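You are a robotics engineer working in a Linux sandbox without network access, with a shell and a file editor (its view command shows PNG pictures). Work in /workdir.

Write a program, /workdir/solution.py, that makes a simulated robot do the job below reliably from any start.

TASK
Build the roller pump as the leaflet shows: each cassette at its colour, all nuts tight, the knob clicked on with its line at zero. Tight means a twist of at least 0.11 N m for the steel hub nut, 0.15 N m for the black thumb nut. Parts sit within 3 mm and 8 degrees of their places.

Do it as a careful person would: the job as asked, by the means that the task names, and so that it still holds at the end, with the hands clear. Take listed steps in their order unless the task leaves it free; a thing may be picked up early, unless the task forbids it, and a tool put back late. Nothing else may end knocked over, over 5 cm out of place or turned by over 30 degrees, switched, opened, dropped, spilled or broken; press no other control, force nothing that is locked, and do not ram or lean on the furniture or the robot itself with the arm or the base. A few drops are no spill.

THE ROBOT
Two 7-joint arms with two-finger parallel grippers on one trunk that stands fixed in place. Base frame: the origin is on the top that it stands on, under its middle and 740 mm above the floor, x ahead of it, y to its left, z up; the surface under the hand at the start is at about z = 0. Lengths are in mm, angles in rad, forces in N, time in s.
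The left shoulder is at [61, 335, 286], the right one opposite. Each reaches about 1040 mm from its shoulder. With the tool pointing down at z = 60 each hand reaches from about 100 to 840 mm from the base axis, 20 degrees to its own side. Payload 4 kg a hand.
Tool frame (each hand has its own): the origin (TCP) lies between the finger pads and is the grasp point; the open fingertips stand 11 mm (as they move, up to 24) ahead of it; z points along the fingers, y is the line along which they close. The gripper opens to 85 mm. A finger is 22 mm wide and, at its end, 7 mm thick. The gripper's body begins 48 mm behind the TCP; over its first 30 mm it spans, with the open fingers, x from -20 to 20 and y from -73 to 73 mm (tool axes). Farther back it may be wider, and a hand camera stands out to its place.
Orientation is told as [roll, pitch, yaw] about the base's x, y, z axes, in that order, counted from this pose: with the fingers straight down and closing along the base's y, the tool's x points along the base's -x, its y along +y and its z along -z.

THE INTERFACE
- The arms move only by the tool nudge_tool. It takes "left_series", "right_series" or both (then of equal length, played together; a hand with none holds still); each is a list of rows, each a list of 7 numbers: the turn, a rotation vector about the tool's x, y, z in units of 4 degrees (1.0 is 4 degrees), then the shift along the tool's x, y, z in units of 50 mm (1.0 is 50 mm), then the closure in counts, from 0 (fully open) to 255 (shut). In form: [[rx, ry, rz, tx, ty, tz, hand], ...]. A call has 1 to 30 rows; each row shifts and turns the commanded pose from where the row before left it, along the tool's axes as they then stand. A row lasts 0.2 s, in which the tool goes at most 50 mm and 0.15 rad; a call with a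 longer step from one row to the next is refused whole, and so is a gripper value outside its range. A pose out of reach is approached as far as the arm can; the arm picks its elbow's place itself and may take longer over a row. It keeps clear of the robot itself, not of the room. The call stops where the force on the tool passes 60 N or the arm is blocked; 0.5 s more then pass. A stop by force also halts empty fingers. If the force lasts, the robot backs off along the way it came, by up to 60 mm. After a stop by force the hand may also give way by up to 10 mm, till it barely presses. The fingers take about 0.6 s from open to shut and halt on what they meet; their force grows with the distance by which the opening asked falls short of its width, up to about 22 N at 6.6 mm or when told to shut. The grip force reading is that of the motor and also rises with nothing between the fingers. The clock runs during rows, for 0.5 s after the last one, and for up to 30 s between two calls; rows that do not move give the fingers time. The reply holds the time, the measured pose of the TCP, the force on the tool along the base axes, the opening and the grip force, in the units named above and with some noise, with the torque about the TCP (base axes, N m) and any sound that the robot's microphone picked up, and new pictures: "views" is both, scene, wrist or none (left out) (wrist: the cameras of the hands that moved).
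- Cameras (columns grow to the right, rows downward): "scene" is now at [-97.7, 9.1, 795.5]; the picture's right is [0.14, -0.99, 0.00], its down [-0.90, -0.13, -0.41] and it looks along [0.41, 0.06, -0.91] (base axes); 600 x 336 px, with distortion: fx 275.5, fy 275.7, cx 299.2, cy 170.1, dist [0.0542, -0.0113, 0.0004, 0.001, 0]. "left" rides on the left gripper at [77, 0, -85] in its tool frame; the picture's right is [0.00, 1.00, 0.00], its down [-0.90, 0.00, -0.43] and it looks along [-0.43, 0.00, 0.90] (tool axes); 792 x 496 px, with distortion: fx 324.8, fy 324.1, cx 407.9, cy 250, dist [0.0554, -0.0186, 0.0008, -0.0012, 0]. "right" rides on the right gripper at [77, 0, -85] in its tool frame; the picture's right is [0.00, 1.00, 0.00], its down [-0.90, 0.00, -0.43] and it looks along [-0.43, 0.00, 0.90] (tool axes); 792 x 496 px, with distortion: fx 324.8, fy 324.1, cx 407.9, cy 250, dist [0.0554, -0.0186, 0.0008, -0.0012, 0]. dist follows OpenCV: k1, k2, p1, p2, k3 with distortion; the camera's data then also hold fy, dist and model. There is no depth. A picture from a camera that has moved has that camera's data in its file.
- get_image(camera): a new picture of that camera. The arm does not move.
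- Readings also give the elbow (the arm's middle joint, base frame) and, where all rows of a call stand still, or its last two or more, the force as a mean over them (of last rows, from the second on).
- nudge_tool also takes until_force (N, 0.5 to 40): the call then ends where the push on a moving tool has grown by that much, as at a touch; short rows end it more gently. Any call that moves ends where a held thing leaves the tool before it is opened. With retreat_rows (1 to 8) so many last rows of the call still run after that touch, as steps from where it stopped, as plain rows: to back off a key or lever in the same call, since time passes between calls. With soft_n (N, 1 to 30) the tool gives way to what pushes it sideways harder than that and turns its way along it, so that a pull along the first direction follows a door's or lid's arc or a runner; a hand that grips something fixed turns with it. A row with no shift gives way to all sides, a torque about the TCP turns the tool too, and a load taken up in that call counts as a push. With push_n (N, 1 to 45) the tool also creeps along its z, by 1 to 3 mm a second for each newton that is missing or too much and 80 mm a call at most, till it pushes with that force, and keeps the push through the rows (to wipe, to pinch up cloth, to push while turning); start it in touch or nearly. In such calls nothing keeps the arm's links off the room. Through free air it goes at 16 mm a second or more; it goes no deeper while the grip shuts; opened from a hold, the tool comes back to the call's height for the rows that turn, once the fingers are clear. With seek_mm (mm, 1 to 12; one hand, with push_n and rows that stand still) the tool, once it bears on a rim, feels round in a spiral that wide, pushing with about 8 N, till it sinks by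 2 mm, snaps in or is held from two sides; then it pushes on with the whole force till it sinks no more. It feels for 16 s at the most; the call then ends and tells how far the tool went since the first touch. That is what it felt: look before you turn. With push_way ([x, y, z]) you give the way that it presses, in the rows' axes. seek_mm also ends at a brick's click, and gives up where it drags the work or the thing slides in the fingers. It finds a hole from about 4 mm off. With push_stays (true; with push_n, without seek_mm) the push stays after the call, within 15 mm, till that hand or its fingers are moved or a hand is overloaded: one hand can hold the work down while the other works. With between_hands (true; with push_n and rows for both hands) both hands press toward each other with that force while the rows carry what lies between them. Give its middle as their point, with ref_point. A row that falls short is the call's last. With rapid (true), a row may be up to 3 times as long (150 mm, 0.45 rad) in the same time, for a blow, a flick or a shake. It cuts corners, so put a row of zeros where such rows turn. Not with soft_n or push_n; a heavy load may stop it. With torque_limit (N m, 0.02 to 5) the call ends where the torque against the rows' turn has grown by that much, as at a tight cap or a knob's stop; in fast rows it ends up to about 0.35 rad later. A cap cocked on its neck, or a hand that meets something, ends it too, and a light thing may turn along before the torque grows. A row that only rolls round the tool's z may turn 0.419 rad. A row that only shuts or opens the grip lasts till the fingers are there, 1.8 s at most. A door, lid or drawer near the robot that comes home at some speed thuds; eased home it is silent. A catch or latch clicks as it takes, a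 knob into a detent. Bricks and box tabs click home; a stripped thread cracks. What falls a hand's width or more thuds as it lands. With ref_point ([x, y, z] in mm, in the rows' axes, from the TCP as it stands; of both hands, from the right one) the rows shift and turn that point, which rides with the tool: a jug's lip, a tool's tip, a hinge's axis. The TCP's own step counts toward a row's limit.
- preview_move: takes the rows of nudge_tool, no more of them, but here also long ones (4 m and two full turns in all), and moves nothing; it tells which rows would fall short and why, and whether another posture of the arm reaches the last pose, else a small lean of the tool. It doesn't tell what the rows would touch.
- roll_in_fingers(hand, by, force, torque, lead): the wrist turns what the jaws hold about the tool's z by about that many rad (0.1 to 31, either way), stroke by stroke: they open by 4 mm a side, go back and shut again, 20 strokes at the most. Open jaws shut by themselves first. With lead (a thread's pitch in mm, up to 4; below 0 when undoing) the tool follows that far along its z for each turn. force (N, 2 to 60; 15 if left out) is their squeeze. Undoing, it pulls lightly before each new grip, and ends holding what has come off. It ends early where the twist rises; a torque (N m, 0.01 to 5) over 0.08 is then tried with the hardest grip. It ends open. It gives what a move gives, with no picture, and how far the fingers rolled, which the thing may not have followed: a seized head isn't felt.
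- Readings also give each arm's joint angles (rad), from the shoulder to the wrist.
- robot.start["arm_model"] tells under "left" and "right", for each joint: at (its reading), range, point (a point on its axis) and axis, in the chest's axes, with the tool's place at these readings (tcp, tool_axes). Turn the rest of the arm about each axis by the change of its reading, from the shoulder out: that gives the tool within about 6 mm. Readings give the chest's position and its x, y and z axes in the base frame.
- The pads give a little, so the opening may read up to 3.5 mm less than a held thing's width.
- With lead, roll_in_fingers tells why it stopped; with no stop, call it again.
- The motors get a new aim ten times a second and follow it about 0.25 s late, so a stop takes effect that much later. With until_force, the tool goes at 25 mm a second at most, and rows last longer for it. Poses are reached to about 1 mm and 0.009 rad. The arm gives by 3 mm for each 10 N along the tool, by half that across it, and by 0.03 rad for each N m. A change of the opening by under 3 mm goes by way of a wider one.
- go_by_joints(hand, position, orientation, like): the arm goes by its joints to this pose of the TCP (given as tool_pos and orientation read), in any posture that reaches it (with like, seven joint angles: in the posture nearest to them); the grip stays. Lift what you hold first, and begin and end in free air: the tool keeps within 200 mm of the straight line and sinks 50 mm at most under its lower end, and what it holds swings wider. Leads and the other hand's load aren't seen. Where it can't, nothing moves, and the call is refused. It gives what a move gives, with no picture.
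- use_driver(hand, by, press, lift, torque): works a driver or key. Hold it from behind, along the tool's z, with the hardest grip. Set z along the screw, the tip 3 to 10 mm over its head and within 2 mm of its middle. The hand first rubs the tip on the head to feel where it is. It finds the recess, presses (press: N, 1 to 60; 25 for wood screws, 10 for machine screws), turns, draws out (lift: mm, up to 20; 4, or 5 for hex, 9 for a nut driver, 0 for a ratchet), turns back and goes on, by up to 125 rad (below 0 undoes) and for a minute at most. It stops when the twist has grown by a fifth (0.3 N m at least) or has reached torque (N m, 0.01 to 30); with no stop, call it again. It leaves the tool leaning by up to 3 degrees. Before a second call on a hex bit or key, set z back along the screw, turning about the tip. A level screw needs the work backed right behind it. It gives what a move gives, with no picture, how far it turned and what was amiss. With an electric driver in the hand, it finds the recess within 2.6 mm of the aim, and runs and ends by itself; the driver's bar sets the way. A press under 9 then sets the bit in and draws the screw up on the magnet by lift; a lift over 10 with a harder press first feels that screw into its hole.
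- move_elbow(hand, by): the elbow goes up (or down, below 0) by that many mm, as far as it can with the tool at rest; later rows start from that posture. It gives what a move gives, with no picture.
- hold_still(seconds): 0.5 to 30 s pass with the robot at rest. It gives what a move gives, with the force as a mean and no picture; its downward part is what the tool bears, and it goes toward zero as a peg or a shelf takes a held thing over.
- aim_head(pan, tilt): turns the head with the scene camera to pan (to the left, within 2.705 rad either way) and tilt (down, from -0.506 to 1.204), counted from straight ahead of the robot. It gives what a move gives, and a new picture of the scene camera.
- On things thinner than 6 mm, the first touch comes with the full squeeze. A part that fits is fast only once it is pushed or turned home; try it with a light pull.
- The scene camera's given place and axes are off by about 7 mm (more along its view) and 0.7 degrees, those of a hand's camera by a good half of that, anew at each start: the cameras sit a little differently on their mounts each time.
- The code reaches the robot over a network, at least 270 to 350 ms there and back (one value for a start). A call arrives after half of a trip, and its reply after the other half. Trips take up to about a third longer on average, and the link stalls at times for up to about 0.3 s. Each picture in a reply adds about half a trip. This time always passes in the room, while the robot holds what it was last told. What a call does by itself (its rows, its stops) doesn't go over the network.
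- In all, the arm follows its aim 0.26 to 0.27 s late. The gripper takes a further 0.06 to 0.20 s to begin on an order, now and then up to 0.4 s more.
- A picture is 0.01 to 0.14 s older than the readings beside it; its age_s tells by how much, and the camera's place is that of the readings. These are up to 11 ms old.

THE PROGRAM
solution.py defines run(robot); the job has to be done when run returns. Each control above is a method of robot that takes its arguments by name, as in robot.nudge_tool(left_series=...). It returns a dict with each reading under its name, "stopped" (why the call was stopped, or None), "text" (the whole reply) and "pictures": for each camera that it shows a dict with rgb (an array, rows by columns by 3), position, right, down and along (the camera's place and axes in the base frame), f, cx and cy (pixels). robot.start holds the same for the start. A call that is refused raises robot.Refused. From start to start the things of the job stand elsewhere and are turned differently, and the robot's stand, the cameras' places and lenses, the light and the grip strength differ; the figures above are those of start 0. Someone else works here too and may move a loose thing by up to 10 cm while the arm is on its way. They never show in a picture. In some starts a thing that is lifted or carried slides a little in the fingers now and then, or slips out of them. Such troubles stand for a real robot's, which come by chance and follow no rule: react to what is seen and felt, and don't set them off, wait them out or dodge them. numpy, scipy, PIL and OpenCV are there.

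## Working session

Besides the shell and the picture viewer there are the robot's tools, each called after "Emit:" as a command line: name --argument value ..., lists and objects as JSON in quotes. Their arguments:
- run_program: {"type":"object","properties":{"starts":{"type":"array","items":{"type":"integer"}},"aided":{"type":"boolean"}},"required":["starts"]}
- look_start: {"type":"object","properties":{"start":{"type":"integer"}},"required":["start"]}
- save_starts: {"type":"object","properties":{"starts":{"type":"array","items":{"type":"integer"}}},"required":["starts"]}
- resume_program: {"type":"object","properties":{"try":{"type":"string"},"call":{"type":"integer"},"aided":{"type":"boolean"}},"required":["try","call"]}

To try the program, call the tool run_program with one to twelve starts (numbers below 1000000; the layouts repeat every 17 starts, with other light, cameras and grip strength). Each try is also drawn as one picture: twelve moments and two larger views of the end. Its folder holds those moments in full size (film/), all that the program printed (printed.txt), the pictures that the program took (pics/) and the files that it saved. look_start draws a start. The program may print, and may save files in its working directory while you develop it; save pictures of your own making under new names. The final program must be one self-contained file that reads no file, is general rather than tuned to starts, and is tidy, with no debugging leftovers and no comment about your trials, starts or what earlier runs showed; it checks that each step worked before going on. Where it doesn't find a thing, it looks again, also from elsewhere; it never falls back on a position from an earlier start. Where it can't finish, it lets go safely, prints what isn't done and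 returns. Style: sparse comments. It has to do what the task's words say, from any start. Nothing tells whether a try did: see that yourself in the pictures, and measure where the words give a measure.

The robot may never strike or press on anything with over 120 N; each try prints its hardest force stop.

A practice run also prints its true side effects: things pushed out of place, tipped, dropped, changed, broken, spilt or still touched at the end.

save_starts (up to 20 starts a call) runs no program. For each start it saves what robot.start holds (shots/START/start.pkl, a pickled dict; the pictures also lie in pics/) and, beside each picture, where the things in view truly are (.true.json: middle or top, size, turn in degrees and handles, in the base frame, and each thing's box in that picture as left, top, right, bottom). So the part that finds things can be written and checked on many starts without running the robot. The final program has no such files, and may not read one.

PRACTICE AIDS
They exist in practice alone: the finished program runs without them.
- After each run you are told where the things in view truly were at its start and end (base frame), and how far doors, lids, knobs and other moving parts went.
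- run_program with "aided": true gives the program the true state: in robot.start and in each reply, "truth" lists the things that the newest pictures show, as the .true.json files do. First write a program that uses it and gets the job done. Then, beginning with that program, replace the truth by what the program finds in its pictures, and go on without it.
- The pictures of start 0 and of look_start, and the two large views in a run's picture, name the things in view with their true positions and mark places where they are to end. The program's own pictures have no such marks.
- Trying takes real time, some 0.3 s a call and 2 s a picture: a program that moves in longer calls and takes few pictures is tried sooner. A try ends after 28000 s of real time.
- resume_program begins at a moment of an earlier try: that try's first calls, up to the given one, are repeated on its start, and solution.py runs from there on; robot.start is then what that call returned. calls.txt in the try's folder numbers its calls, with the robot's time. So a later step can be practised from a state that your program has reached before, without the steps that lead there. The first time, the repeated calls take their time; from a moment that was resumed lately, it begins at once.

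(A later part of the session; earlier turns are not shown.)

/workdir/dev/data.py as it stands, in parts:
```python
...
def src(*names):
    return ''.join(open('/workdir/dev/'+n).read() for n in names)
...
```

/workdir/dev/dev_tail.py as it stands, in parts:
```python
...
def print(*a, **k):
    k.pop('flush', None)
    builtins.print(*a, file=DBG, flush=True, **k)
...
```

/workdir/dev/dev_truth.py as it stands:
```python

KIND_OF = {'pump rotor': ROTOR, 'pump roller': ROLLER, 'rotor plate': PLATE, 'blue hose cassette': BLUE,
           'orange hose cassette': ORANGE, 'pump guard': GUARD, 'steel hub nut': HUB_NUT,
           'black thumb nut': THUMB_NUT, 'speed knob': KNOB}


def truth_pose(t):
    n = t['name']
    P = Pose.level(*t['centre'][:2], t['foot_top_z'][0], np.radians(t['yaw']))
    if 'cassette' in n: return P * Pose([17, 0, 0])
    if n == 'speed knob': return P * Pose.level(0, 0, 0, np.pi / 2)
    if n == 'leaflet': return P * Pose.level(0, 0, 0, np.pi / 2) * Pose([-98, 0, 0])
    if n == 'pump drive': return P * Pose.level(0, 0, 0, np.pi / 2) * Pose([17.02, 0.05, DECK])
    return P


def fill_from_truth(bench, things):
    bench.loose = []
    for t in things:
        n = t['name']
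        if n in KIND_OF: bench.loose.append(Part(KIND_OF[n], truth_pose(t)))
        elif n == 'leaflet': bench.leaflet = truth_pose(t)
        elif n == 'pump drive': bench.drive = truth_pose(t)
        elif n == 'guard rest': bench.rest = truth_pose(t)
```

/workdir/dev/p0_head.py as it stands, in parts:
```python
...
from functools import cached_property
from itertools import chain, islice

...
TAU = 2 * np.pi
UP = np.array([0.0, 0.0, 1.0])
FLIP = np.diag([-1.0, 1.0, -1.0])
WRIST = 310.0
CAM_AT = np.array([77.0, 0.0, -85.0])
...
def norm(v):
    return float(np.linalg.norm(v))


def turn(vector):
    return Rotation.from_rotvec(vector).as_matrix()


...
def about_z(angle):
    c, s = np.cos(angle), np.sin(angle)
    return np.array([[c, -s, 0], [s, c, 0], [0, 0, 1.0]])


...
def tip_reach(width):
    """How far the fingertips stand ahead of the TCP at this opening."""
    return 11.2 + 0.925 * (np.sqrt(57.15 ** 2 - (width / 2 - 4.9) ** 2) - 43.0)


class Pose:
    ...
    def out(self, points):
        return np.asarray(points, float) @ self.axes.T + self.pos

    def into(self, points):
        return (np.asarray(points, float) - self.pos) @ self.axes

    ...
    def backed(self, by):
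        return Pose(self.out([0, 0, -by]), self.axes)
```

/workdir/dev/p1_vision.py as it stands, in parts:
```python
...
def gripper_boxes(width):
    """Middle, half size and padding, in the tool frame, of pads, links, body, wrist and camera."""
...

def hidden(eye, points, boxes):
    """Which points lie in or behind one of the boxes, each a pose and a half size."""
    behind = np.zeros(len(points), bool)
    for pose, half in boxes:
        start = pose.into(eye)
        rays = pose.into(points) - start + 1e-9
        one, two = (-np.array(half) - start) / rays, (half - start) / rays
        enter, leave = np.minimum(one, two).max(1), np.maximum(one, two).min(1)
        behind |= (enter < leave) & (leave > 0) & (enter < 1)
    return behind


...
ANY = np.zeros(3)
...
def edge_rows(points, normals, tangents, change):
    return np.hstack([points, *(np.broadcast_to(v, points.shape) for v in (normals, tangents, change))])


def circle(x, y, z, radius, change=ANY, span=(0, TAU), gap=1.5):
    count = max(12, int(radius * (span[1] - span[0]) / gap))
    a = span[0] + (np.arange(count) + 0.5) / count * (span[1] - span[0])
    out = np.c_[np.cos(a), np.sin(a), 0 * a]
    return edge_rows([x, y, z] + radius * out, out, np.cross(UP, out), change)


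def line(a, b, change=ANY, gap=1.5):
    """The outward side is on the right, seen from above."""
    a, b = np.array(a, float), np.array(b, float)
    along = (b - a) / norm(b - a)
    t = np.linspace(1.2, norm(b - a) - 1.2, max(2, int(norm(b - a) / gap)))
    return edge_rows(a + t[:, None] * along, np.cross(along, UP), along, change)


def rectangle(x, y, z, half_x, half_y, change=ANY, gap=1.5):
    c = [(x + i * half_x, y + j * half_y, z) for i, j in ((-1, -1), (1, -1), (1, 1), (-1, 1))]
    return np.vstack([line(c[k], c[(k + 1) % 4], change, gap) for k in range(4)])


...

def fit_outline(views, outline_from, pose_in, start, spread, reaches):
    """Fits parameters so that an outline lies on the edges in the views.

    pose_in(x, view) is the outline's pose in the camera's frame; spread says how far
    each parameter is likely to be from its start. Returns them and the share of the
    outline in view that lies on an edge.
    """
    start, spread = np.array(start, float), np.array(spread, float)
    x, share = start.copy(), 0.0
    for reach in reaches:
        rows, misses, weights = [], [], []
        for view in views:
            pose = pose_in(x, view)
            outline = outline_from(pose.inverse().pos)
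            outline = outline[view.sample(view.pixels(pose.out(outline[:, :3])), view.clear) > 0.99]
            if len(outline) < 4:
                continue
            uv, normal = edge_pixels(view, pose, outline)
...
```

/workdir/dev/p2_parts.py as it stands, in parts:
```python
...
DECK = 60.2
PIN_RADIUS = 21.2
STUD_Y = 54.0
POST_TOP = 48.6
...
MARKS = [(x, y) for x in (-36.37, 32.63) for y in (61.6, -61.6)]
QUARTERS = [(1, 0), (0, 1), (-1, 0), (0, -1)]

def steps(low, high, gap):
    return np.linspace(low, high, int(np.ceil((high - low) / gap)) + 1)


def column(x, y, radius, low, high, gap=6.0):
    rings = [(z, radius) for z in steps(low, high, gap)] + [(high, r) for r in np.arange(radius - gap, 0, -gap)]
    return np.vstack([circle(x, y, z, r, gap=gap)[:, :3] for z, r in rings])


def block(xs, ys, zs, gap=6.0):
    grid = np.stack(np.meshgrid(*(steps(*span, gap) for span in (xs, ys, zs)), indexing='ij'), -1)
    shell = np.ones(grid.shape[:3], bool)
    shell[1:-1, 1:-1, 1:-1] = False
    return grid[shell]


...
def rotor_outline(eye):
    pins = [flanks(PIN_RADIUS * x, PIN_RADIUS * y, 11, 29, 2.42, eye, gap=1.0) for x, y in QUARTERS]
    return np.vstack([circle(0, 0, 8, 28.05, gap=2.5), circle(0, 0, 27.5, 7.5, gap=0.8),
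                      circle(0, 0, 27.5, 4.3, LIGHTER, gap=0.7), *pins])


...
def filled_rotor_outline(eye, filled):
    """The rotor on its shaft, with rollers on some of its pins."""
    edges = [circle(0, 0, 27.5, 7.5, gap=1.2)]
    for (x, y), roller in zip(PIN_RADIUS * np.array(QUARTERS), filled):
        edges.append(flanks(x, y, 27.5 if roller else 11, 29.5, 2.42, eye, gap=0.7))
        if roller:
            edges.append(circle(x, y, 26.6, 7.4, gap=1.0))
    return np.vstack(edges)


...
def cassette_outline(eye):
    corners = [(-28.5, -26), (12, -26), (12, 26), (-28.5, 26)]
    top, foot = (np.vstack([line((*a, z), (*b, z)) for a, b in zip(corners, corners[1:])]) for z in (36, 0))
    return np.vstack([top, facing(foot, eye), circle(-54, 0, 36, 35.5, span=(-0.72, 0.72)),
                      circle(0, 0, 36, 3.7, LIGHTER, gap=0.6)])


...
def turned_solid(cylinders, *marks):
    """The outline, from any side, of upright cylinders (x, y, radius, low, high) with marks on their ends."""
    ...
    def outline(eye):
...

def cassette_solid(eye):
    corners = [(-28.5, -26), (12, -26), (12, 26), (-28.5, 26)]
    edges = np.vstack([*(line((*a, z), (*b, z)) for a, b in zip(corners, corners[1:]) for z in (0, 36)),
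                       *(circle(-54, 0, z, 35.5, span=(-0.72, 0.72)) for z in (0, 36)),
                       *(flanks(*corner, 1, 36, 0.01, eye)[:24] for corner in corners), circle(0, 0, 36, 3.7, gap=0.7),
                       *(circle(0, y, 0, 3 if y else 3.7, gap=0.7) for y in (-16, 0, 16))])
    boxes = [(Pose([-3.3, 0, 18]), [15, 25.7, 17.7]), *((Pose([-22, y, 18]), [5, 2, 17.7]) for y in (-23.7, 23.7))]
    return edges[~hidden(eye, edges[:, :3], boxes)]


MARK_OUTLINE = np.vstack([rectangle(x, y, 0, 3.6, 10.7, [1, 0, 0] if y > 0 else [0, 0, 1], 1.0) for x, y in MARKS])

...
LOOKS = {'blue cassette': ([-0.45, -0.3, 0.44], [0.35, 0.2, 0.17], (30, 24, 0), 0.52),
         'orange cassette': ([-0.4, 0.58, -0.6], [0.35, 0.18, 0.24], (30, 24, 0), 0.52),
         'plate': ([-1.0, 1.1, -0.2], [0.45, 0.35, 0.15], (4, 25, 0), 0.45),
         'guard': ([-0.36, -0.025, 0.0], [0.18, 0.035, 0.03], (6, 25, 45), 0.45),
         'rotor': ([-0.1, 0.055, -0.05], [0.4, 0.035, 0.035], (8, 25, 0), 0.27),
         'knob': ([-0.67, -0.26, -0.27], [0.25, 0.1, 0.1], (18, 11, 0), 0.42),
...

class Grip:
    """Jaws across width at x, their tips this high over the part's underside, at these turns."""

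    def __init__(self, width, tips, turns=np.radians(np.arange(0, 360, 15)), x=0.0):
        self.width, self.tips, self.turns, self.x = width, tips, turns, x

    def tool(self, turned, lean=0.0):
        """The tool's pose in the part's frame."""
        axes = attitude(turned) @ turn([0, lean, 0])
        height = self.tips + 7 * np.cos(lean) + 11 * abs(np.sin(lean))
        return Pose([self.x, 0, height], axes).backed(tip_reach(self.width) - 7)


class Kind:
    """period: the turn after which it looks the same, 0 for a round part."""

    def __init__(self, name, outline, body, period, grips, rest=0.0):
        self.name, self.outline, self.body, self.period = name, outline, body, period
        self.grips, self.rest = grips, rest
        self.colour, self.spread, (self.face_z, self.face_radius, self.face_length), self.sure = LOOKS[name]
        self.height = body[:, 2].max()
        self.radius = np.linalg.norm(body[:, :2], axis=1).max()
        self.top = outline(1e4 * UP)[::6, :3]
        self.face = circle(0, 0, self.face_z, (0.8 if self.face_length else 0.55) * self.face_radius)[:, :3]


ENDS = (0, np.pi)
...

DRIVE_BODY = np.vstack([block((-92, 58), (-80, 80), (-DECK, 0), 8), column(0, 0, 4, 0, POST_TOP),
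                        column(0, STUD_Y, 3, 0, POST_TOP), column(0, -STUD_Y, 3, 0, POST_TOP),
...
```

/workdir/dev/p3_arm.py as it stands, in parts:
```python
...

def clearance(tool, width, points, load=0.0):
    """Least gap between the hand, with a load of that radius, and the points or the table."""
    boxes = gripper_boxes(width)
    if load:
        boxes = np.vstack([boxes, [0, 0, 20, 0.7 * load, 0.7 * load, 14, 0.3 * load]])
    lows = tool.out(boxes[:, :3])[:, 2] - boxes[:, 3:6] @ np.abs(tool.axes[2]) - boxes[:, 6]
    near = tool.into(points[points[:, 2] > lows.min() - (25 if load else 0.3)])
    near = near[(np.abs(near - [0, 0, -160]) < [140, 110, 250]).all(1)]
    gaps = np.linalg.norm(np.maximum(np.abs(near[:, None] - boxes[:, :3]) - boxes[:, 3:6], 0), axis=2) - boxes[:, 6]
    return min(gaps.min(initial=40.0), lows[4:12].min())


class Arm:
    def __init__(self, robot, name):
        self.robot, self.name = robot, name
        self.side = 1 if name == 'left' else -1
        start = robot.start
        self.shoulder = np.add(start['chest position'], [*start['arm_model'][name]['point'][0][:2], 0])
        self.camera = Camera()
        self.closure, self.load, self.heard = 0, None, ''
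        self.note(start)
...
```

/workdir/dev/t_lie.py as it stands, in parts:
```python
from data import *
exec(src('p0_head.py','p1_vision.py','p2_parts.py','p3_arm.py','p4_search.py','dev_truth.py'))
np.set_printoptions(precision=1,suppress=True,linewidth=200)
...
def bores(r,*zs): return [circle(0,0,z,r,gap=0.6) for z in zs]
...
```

```bash
cd /workdir/dev
python - <<'E'
s=open('p1_vision.py').read()
s=s.replace('''def fit_outline(views, outline_from, pose_in, start, spread, reaches):''','''def fit_outline(views, outline_from, pose_in, start, spread, reaches, first=None):''')
s=s.replace('''    x, share = start.copy(), 0.0
''','''    x, share = start.copy() if first is None else first, 0.0
''')
s=s.replace('''    each parameter is likely to be from its start. Returns them and the share of the
    outline in view that lies on an edge.''','''    each parameter is likely to be from its start, and first is a better guess if there
    is one. Returns them and the share of the outline in view that lies on an edge.''')
s=s.replace('''def hidden(eye, points, boxes):''','''def clearance(tool, width, points, load=0.0):
    """Least gap between the hand, with a load of that radius, and the points.

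    The table counts too, but its height is known so well that a smaller gap will do.
    """
    boxes = gripper_boxes(width)
    if load:
        boxes = np.vstack([boxes, [0, 0, 20, 0.7 * load, 0.7 * load, 14, 0.3 * load]])
    lows = tool.out(boxes[:, :3])[:, 2] - boxes[:, 3:6] @ np.abs(tool.axes[2]) - boxes[:, 6]
    near = tool.into(points[points[:, 2] > lows.min() - (25 if load else 0.3)])
    near = near[(np.abs(near - [0, 0, -160]) < [140, 110, 250]).all(1)]
    gaps = np.linalg.norm(np.maximum(np.abs(near[:, None] - boxes[:, :3]) - boxes[:, 3:6], 0), axis=2) - boxes[:, 6]
    return min(gaps.min(initial=40.0), 12 * lows[:4].min(), 3 * lows[4:12].min())


def hidden(eye, points, boxes):''')
open('p1_vision.py','w').write(s)

s=open('p2_parts.py').read()
a=s.index('def cassette_solid'); b=s.index('MARK_OUTLINE =')
s=s[:a]+'''def bores(radius, *heights, places=((0, 0),)):
    return np.vstack([circle(x, y, z, radius, gap=0.65) for x, y in places for z in heights])


CASSETTE_EDGES = np.vstack([*(line((*a, z), (*b, z)) for a, b in zip(CASSETTE_PLAN, CASSETTE_PLAN[1:]) for z in (0, 36)),
                            *(circle(-54, 0, z, 35.5, span=(-0.72, 0.72)) for z in (0, 36)),
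                            *(edge_rows(np.linspace((*c, 1), (*c, 35), 24), [*np.sign(c), 0], UP, ANY) for c in CASSETTE_PLAN),
                            bores(3.7, 0, 36), bores(3, 0, places=((0, -16), (0, 16)))])


def cassette_solid(eye):
    boxes = [(Pose([-3.3, 0, 18]), [15, 25.7, 17.7]), *((Pose([-22, y, 18]), [5, 2, 17.7]) for y in (-23.7, 23.7))]
    return CASSETTE_EDGES[~hidden(eye, CASSETTE_EDGES[:, :3], boxes)]


'''+s[b:]
s=s.replace('''    corners = [(-28.5, -26), (12, -26), (12, 26), (-28.5, 26)]
    top, foot = (np.vstack([line((*a, z), (*b, z)) for a, b in zip(corners, corners[1:])]) for z in (36, 0))''','''    top, foot = (np.vstack([line((*a, z), (*b, z)) for a, b in zip(CASSETTE_PLAN, CASSETTE_PLAN[1:])]) for z in (36, 0))''')
s=s.replace('''QUARTERS = [(1, 0), (0, 1), (-1, 0), (0, -1)]''','''PINS = 21.2 * np.array([(1, 0), (0, 1), (-1, 0), (0, -1)])
CASSETTE_PLAN = [(-28.5, -26), (12, -26), (12, 26), (-28.5, 26)]''').replace("PIN_RADIUS = 21.2\n","")
s=s.replace('PIN_RADIUS * x, PIN_RADIUS * y','x, y').replace('in QUARTERS','in PINS').replace('PIN_RADIUS * np.array(QUARTERS)','PINS')
a=s.index('class Kind:'); b=s.index('DRIVE_BODY =')
s=s[:a]+'''class Shape:
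    """What a part looks like and takes up as it rests on a level surface.

    outline serves to place it, solid to tell how it lies; period is the turn after
    which it looks the same, 0 for a round one.
    """

    def __init__(self, upright, outline, solid, body, period):
        self.upright, self.outline, self.solid, self.body, self.period = upright, outline, solid, body, period
        self.height = body[:, 2].max()
        self.radius = np.linalg.norm(body[:, :2], axis=1).max()
        self.top = outline(1e4 * UP)[::6, :3]

    def landing(self, turned):
        """Its pose on the table once it has been turned back about its y by that much."""
        axes = turn([0, -turned, 0])
        return Pose(-(self.body @ axes[2]).min() * UP, axes)


class Kind(Shape):
    """A part that stands upright; waist is the width and the span of height at which it is widest."""

    def __init__(self, name, outline, solid, body, period, grips, waist, tipped, rest=0.0):
        super().__init__(self, outline, solid, body, period)
        self.name, self.grips, self.waist, self.rest = name, grips, waist, rest
        self.colour, self.spread, (self.face_z, self.face_radius, self.face_length), self.sure = LOOKS[name]
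        self.face = circle(0, 0, self.face_z, (0.8 if self.face_length else 0.55) * self.face_radius)[:, :3]
        self.lies = [self, *(Lie(self, *way) for way in tipped)]


class Lie(Shape):
    """A part that has tipped over about y; rightings are the turns back after which it comes to rest better."""
    sure = 0.22

    def __init__(self, kind, tilt, spin, rightings):
        axes = turn([0, np.radians(tilt), 0]) @ about_z(np.radians(spin))
        middle = axes @ (kind.body.min(0) + kind.body.max(0)) / 2
        inner = Pose([-middle[0], -middle[1], -(kind.body @ axes[2]).min()], axes)

        def solid(eye):
            edges = kind.solid(inner.into(eye))
            return np.hstack([inner.out(edges[:, :3]), edges[:, 3:6] @ axes.T, edges[:, 6:9] @ axes.T, edges[:, 9:]])

        super().__init__(kind, solid, solid, inner.out(kind.body), TAU)
        self.name, self.face, self.rightings = kind.name, inner.out(kind.face), np.radians(rightings)
        self.width, low, high = kind.waist
        self.waist = inner.out(steps(low, high, 1)[:, None] * UP)
        x, _, z = self.waist.mean(0)
        self.grips = [Grip(self.width, max(1.5, z - 9), ENDS + np.radians(spin) * (kind is GUARD), x)]
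        if tilt == 90:
            self.grips.append(Grip(kind.height, max(1.5, self.height / 2 - 9), ACROSS))
        self.grips = [grip for grip in self.grips if self.spares(grip.tool(grip.turns[0]), grip.width)]
        self.yaws = [0.0]
        if tilt == 180 and kind.solid is not cassette_solid:
            self.period, self.yaws = kind.period * (kind is not KNOB), AROUND

    def spares(self, tool, width):
        """Whether the hand can close at this pose with only its pads on the part."""
        return all(clearance(tool.backed(back), width + 6, self.body) > 0.5 for back in (0, 15, 30))

    @cached_property
    def righting_grasps(self):
        """Ways to take it and put it down turned, as (worth, the tool in its frame, the turn)."""
        ways = []
        for turned, lean in product(ENDS, np.radians(range(-72, 73, 9))):
            tools = [Grip(self.width, tips, x=x).tool(turned, lean)
                     for tips in np.arange(1.5, self.height, 3) for x in self.waist[:, 0].mean() + np.arange(-20, 21, 2)]
            held = [(np.abs(tool.into(self.waist) - [0, 0, tip_reach(self.width) - 12]) < 11.5)[:, ::2].all(1) for tool in tools]
            options = [(min(12, pad.sum()) - 0.2 * abs(tool.into(self.waist[pad])[:, 0].mean()) - 2 * rank, tool, by)
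                       for tool, pad in zip(tools, held) if pad.sum() > min(4, len(pad) - 2)
                       for rank, by in enumerate(self.rightings)]
            for worth, tool, by in sorted(options, key=lambda option: -option[0]):
                if (all(clearance(pose, self.width, NOTHING) > 10 for pose in (self.landing(by) * tool, tool))
                        and self.spares(tool, self.width)):
                    ways.append((worth, tool, by))
                    break
        return ways


NUT_SOLID = turned_solid([(0, 0, 7, 0, 5), (0, 0, 12.1, 5, 14)], bores(3.3, 0, 14))
NUT_BODY = np.vstack([column(0, 0, 7, 0, 5), column(0, 0, 12.3, 5, 14)])
NUT_LIES = [(42, 0, (42, 32)), (90, 0, (90, 80, 70)), (180, 0, (90, 84, 78))]
CASSETTE_BODY = np.vstack([block((-28.5, 12), (-26, 26), (0, 36)), block((-39, -28), (26, 46), (14, 22)),
                           block((-39, -28), (-46, -26), (14, 22))])
HUB_NUT, THUMB_NUT = (Kind(name, nut_outline, NUT_SOLID, NUT_BODY, 0, [Grip(24, 3)], (24, 5, 14), NUT_LIES)
                      for name in ('hub nut', 'thumb nut'))
BLUE, ORANGE = (Kind(colour + ' cassette', cassette_outline, cassette_solid, CASSETTE_BODY, TAU,
                     [Grip(52, 14, ENDS, -3), Grip(32, 23, ACROSS, -4)], (52, 0, 36),
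                     [(90, 0, (90, 80, 70)), (180, 0, (90, 80, 70))]) for colour in ('blue', 'orange'))
ROTOR = Kind('rotor', rotor_outline,
             turned_solid([(0, 0, 28, 0, 8), (0, 0, 7.5, 8, 27.5), *((x, y, 2.42, 8, 31) for x, y in PINS)],
                          bores(4.3, 27.5), rectangle(0, 0, 0, 4.3, 4.3, gap=0.7)),
             np.vstack([column(0, 0, 28, 0, 8), column(0, 0, 7.5, 8, 27.5), *(column(x, y, 2.5, 8, 32) for x, y in PINS)]),
             TAU / 4, [Grip(56, 1.5, np.radians([a + d for a in (45, 135, 225, 315) for d in (-15, 0, 15)]))],
             (56, 0, 8), [(101, 0, (101, 85, 70)), (115, 45, (100, 85, 70)), (180, 0, (100, 85, 70))])
ROLLER = Kind('roller', roller_outline, turned_solid([(0, 0, 7.4, 0, 18)], bores(3.2, 0, 18)),
              column(0, 0, 7.4, 0, 18), 0, [Grip(14.7, 5)], (14.7, 0, 18), [(90, 0, (90, 80, 70))])
PLATE = Kind('plate', plate_outline,
             turned_solid([(0, 0, 28, 0, 4), (0, 0, 11, 4, 14)], bores(4.3, 0, 14), bores(2.9, 0, 4, places=PINS)),
             np.vstack([column(0, 0, 28, 0, 4), column(0, 0, 11, 4, 14)]),
             TAU / 4, [Grip(22, 6.8)], (56, 0, 4), [(180, 0, (116, 110, 105))])
KNOB = Kind('knob', knob_outline, turned_solid([(0, 0, 12.9, 0, 17.5)], bores(3.5, 0)), column(0, 0, 13, 0, 18),
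            TAU, [Grip(26, 4)], (26, 0, 17), [(90, 0, (90, 77, 65)), (180, 0, (90, 80, 70))])
GUARD = Kind('guard', guard_outline, guard_outline, block((-68, 68), (-25, 25), (0, 6)), np.pi,
             [Grip(50, -2, ENDS), Grip(50, 1.3, ENDS)], (50, 0, 6), [(11, 0, ()), (18, 90, ())], rest=13)
KINDS = [BLUE, ORANGE, PLATE, GUARD, ROTOR, KNOB, THUMB_NUT, ROLLER, HUB_NUT]

'''+s[b:]
s=s.replace("ENDS + np.radians(spin) * (kind is GUARD)","ACROSS if spin == 90 else ENDS").replace("kind.period * (kind is not KNOB), AROUND","kind.period % TAU, AROUND")
s=s.replace('''class Grip:
''','''ENDS, ACROSS, AROUND = (0, np.pi), (np.pi / 2, -np.pi / 2), np.radians(np.arange(0, 360, 15))
NOTHING = np.zeros((0, 3))


class Grip:
''').replace("turns=np.radians(np.arange(0, 360, 15))","turns=AROUND")
open('p2_parts.py','w').write(s)

s=open('p3_arm.py').read()
a=s.index('def clearance'); b=s.index('class Arm:')
s=s[:a]+s[b:]
open('p3_arm.py','w').write(s)
s=open('p0_head.py').read()
s=s.replace("chain, islice","chain, islice, product").replace("WRIST = 310.0","UPPER_ARM, FOREARM, WRIST = 421.0, 314.5, 310.0")
open('p0_head.py','w').write(s)
E
cat > t_r.py <<'E'
from data import *
import time
t=time.time()
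exec(src('p0_head.py','p1_vision.py','p2_parts.py'))
print(time.time()-t)
for k in (ROLLER,KNOB,HUB_NUT,PLATE,ROTOR,BLUE,GUARD):
    for l in k.lies[1:]:
        t=time.time(); w=l.righting_grasps
        print(k.name,np.degrees(l.rightings[:1]),'h%.1f'%l.height,[(g.width,round(g.tips,1)) for g in l.grips],'%.1fs'%(time.time()-t))
        def ln(tool): return np.degrees(np.arcsin(tool.axes[2,0]))
        print('    ',' '.join('%d>%d(%d) w%.0f;'%(round(ln(tool)),round(ln(l.landing(by)*tool)),round(np.degrees(by)),wo) for wo,tool,by in w))
E
python t_r.py
```

```text
1.2021162509918213
roller [90.] h14.3 [(14.7, 1.5), (np.float64(18.0), 1.5)] 1.0s
     27>-43(70) w6; 36>-34(70) w7; 45>-35(80) w7; 54>-36(90) w7; 63>-17(80) w8; 72>-18(90) w11; -45>35(80) w2; -36>34(70) w7; -27>63(90) w6; -18>72(90) w11; -9>71(80) w9; 0>70(70) w8; 9>79(70) w5;
knob [90.] h25.6 [(26, np.float64(3.6)), (np.float64(18.0), np.float64(3.8))] 1.7s
     18>-47(65) w7; 27>-38(65) w8; 36>-41(77) w10; 45>-32(77) w10; 54>-36(90) w10; 63>-27(90) w11; 72>-18(90) w11; -45>32(77) w9; -36>54(90) w12; -27>63(90) w11; -18>72(90) w11; -9>68(77) w10; 0>77(77) w9; 9>74(65) w8;
knob [90.] h18.0 [(26, 1.5)] 1.2s
     27>-43(70) w8; 36>-44(80) w10; 45>-35(80) w10; 54>-36(90) w12; 63>-27(90) w12; 72>-18(90) w12; -45>35(80) w9; -36>54(90) w11; -27>63(90) w12; -18>72(90) w12; -9>71(80) w10; 0>70(70) w8; 9>79(70) w6;
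hub nut [42.] h22.9 [(24, np.float64(2.6))] 1.0s
     -9>-41(32) w7; 0>-42(42) w9; 9>-33(42) w9; 18>-24(42) w9; 27>-15(42) w10; 36>-6(42) w10; 45>3(42) w10; 54>12(42) w10; 63>21(42) w9; 72>30(42) w9; -45>-3(42) w9; -36>6(42) w10; -27>15(42) w10; -18>24(42) w9; -9>33(42) w9; 0>42(42) w9; 9>51(42) w9; 18>60(42) w9; 27>69(42) w9; 36>68(32) w8; 45>77(32) w7;
hub nut [90.] h23.8 [(24, np.float64(2.9)), (np.float64(14.0), np.float64(2.9))] 1.3s
     27>-43(70) w6; 36>-44(80) w8; 45>-35(80) w8; 54>-36(90) w7; 63>-17(80) w8; 72>-18(90) w9; -45>35(80) w4; -36>44(80) w8; -27>63(90) w9; -18>72(90) w9; -9>71(80) w7; 0>70(70) w6; 9>79(70) w-1;
hub nut [90.] h14.0 [(24, 1.5)] 0.5s
     54>-30(84) w3; 63>-21(84) w4; 72>-18(90) w6; -18>60(78) w1; -9>75(84) w2; 0>78(78) w1;
plate [116.] h14.0 [(56, np.float64(3.0))] 1.0s
     63>-47(110) w3; 72>-44(116) w5; -45>71(116) w4; -36>80(116) w5; -27>83(110) w2;
rotor [101.] h56.8 [(56, np.float64(19.5))] 3.2s
     27>-43(70) w5; 36>-34(70) w5; 45>-40(85) w7; 54>-31(85) w7; 63>-22(85) w7; 72>-13(85) w7; -54>16(70) w1; -45>40(85) w7; -36>49(85) w7; -27>58(85) w6; -18>67(85) w7; -9>76(85) w6; 0>70(70) w5; 9>79(70) w4;
rotor [100.] h54.7 [(56, np.float64(18.7))] 3.1s
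     18>-52(70) w-1; 27>-43(70) w5; 36>-34(70) w5; 45>-40(85) w7; 54>-31(85) w7; 63>-37(100) w9; 72>-28(100) w9; -54>31(85) w1; -45>55(100) w9; -36>64(100) w9; -27>73(100) w9; -18>67(85) w7; -9>76(85) w7; 0>70(70) w5; 9>79(70) w5;
rotor [100.] h32.0 [(56, np.float64(19.0))] 2.6s
     18>-52(70) w5; 27>-43(70) w5; 36>-49(85) w7; 45>-40(85) w7; 54>-46(100) w9; 63>-37(100) w9; 72>-28(100) w9; -54>46(100) w5; -45>55(100) w9; -36>64(100) w9; -27>73(100) w9; -18>82(100) w8; -9>76(85) w7; 0>70(70) w5; 9>79(70) w5;
blue cassette [90.] h51.0 [(np.float64(36.0), np.float64(16.5))] 3.0s
     18>-52(70) w7; 27>-53(80) w9; 36>-44(80) w10; 45>-45(90) w12; 54>-36(90) w12; 63>-27(90) w12; 72>-18(90) w12; -45>45(90) w11; -36>54(90) w12; -27>63(90) w12; -18>72(90) w11; -9>81(90) w10;
blue cassette [90.] h36.0 [(52, np.float64(9.0))] 3.4s
     27>-43(70) w8; 36>-44(80) w10; 45>-45(90) w11; 54>-36(90) w12; 63>-27(90) w12; 72>-18(90) w11; -54>26(80) w8; -45>45(90) w12; -36>54(90) w12; -27>63(90) w12; -18>72(90) w12; -9>71(80) w10; 0>70(70) w8; 9>79(70) w8;
guard [] h31.8 [(50, np.float64(6.9))] 0.8s
     
guard [] h21.2 [(50, np.float64(1.6))] 0.5s
     
```

```bash
cd /workdir/dev && ls -la && wc -l p*.py dev_*.py && cat build.sh
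```

```text
total 31072
drwxr-xr-x 3 agent agent     4096 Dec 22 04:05 .
drwxr-xr-x 7 agent agent     4096 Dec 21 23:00 ..
-rwxr-xr-x 1 agent agent      254 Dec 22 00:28 build.sh
-rw-r--r-- 1 agent agent     2241 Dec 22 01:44 c1.py
-rw-r--r-- 1 agent agent      293 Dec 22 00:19 cal006.pkl
-rw-r--r-- 1 agent agent     2483 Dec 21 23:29 cal1.py
-rw-r--r-- 1 agent agent      628 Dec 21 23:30 cal2.py
-rw-r--r-- 1 agent agent     3936 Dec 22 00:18 calcache.pkl
-rw-r--r-- 1 agent agent 31432576 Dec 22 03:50 cases.pkl
-rw-r--r-- 1 agent agent     1051 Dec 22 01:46 d1.py
-rw-r--r-- 1 agent agent     2027 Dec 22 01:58 d2.py
-rw-r--r-- 1 agent agent     1036 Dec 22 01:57 d3.py
-rw-r--r-- 1 agent agent      827 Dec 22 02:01 d4.py
-rw-r--r-- 1 agent agent     2064 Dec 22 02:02 d5.py
-rw-r--r-- 1 agent agent     2420 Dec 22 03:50 data.py
-rw-r--r-- 1 agent agent     3480 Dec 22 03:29 dev_tail.py
-rw-r--r-- 1 agent agent     1047 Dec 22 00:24 dev_truth.py
-rw-r--r-- 1 agent agent     1727 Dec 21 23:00 ex1.py
-rw-r--r-- 1 agent agent     2277 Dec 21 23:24 ex2.py
-rw-r--r-- 1 agent agent      863 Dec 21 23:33 ex3.py
-rw-r--r-- 1 agent agent     2534 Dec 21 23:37 ex4.py
-rw-r--r-- 1 agent agent     1284 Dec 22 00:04 ex5.py
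-rw-r--r-- 1 agent agent      992 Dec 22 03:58 fk.py
-rw-r--r-- 1 agent agent    39943 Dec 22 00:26 layouts.pkl
-rw-r--r-- 1 agent agent     2617 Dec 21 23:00 lib0.py
-rw-r--r-- 1 agent agent     4041 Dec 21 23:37 lib1.py
-rw-r--r-- 1 agent agent      897 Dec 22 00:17 m1.py
-rw-r--r-- 1 agent agent      329 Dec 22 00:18 m2.py
-rw-r--r-- 1 agent agent      439 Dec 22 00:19 m3.py
-rw-r--r-- 1 agent agent     2224 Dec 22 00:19 m4.py
-rw-r--r-- 1 agent agent     1711 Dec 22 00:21 m5.py
-rw-r--r-- 1 agent agent      843 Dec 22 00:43 m6.py
-rw-r--r-- 1 agent agent     1867 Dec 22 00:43 m7.py
-rw-r--r-- 1 agent agent      548 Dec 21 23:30 meas1.py
-rw-r--r-- 1 agent agent      281 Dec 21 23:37 meas2.py
-rw-r--r-- 1 agent agent     2954 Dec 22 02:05 mock.py
-rw-r--r-- 1 agent agent      550 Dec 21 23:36 mont.py
drwxr-xr-x 2 agent agent     4096 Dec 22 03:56 old
-rw-r--r-- 1 agent agent     8841 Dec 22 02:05 old_p6_job.txt
-rw-r--r-- 1 agent agent     2499 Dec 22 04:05 p0_head.py
-rw-r--r-- 1 agent agent    12583 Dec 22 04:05 p1_vision.py
-rw-r--r-- 1 agent agent    15098 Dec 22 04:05 p2_parts.py
-rw-r--r-- 1 agent agent     5834 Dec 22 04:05 p3_arm.py
-rw-r--r-- 1 agent agent    10469 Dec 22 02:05 p4_search.py
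-rw-r--r-- 1 agent agent     8883 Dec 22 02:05 p5_plan.py
-rw-r--r-- 1 agent agent    17403 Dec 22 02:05 p6_job.py
-rw-r--r-- 1 agent agent      738 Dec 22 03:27 s1.py
-rw-r--r-- 1 agent agent     1295 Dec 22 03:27 s2.py
-rw-r--r-- 1 agent agent     1311 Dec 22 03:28 s3.py
-rw-r--r-- 1 agent agent      879 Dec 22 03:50 s4.py
-rw-r--r-- 1 agent agent      771 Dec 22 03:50 s5.py
-rw-r--r-- 1 agent agent      512 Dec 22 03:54 s6.py
-rw-r--r-- 1 agent agent     1266 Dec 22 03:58 t_fk.py
-rw-r--r-- 1 agent agent     1266 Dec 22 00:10 t_geo.py
-rw-r--r-- 1 agent agent     2633 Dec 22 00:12 t_geo2.py
-rw-r--r-- 1 agent agent     1391 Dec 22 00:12 t_geo3.py
-rw-r--r-- 1 agent agent     3608 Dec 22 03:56 t_lie.py
-rw-r--r-- 1 agent agent     1564 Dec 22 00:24 t_plan.py
-rw-r--r-- 1 agent agent      589 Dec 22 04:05 t_r.py
-rw-r--r-- 1 agent agent      317 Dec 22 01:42 v1.py
-rw-r--r-- 1 agent agent      247 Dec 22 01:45 v2.py
-rw-r--r-- 1 agent agent     2474 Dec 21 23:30 vis0.py
-rw-r--r-- 1 agent agent      877 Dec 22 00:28 x1.py
-rw-r--r-- 1 agent agent      291 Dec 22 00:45 x2.py
-rw-r--r-- 1 agent agent      159 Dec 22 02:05 x3.py
-rw-r--r-- 1 agent agent     2963 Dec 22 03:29 x4.py
-rw-r--r-- 1 agent agent     1428 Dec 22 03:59 x5.py
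   89 p0_head.py
  263 p1_vision.py
  298 p2_parts.py
  134 p3_arm.py
  199 p4_search.py
  173 p5_plan.py
  376 p6_job.py
   97 dev_tail.py
   25 dev_truth.py
 1654 total
#!/bin/bash
# build.sh experiment.py  -> dev solution
cd /workdir/dev
cat $(ls p[0-9]_*.py) dev_truth.py dev_tail.py $1 > ../solution.py
python -m pyflakes ../solution.py 2>/dev/null; python -c "import ast;ast.parse(open('/workdir/solution.py').read())"
```

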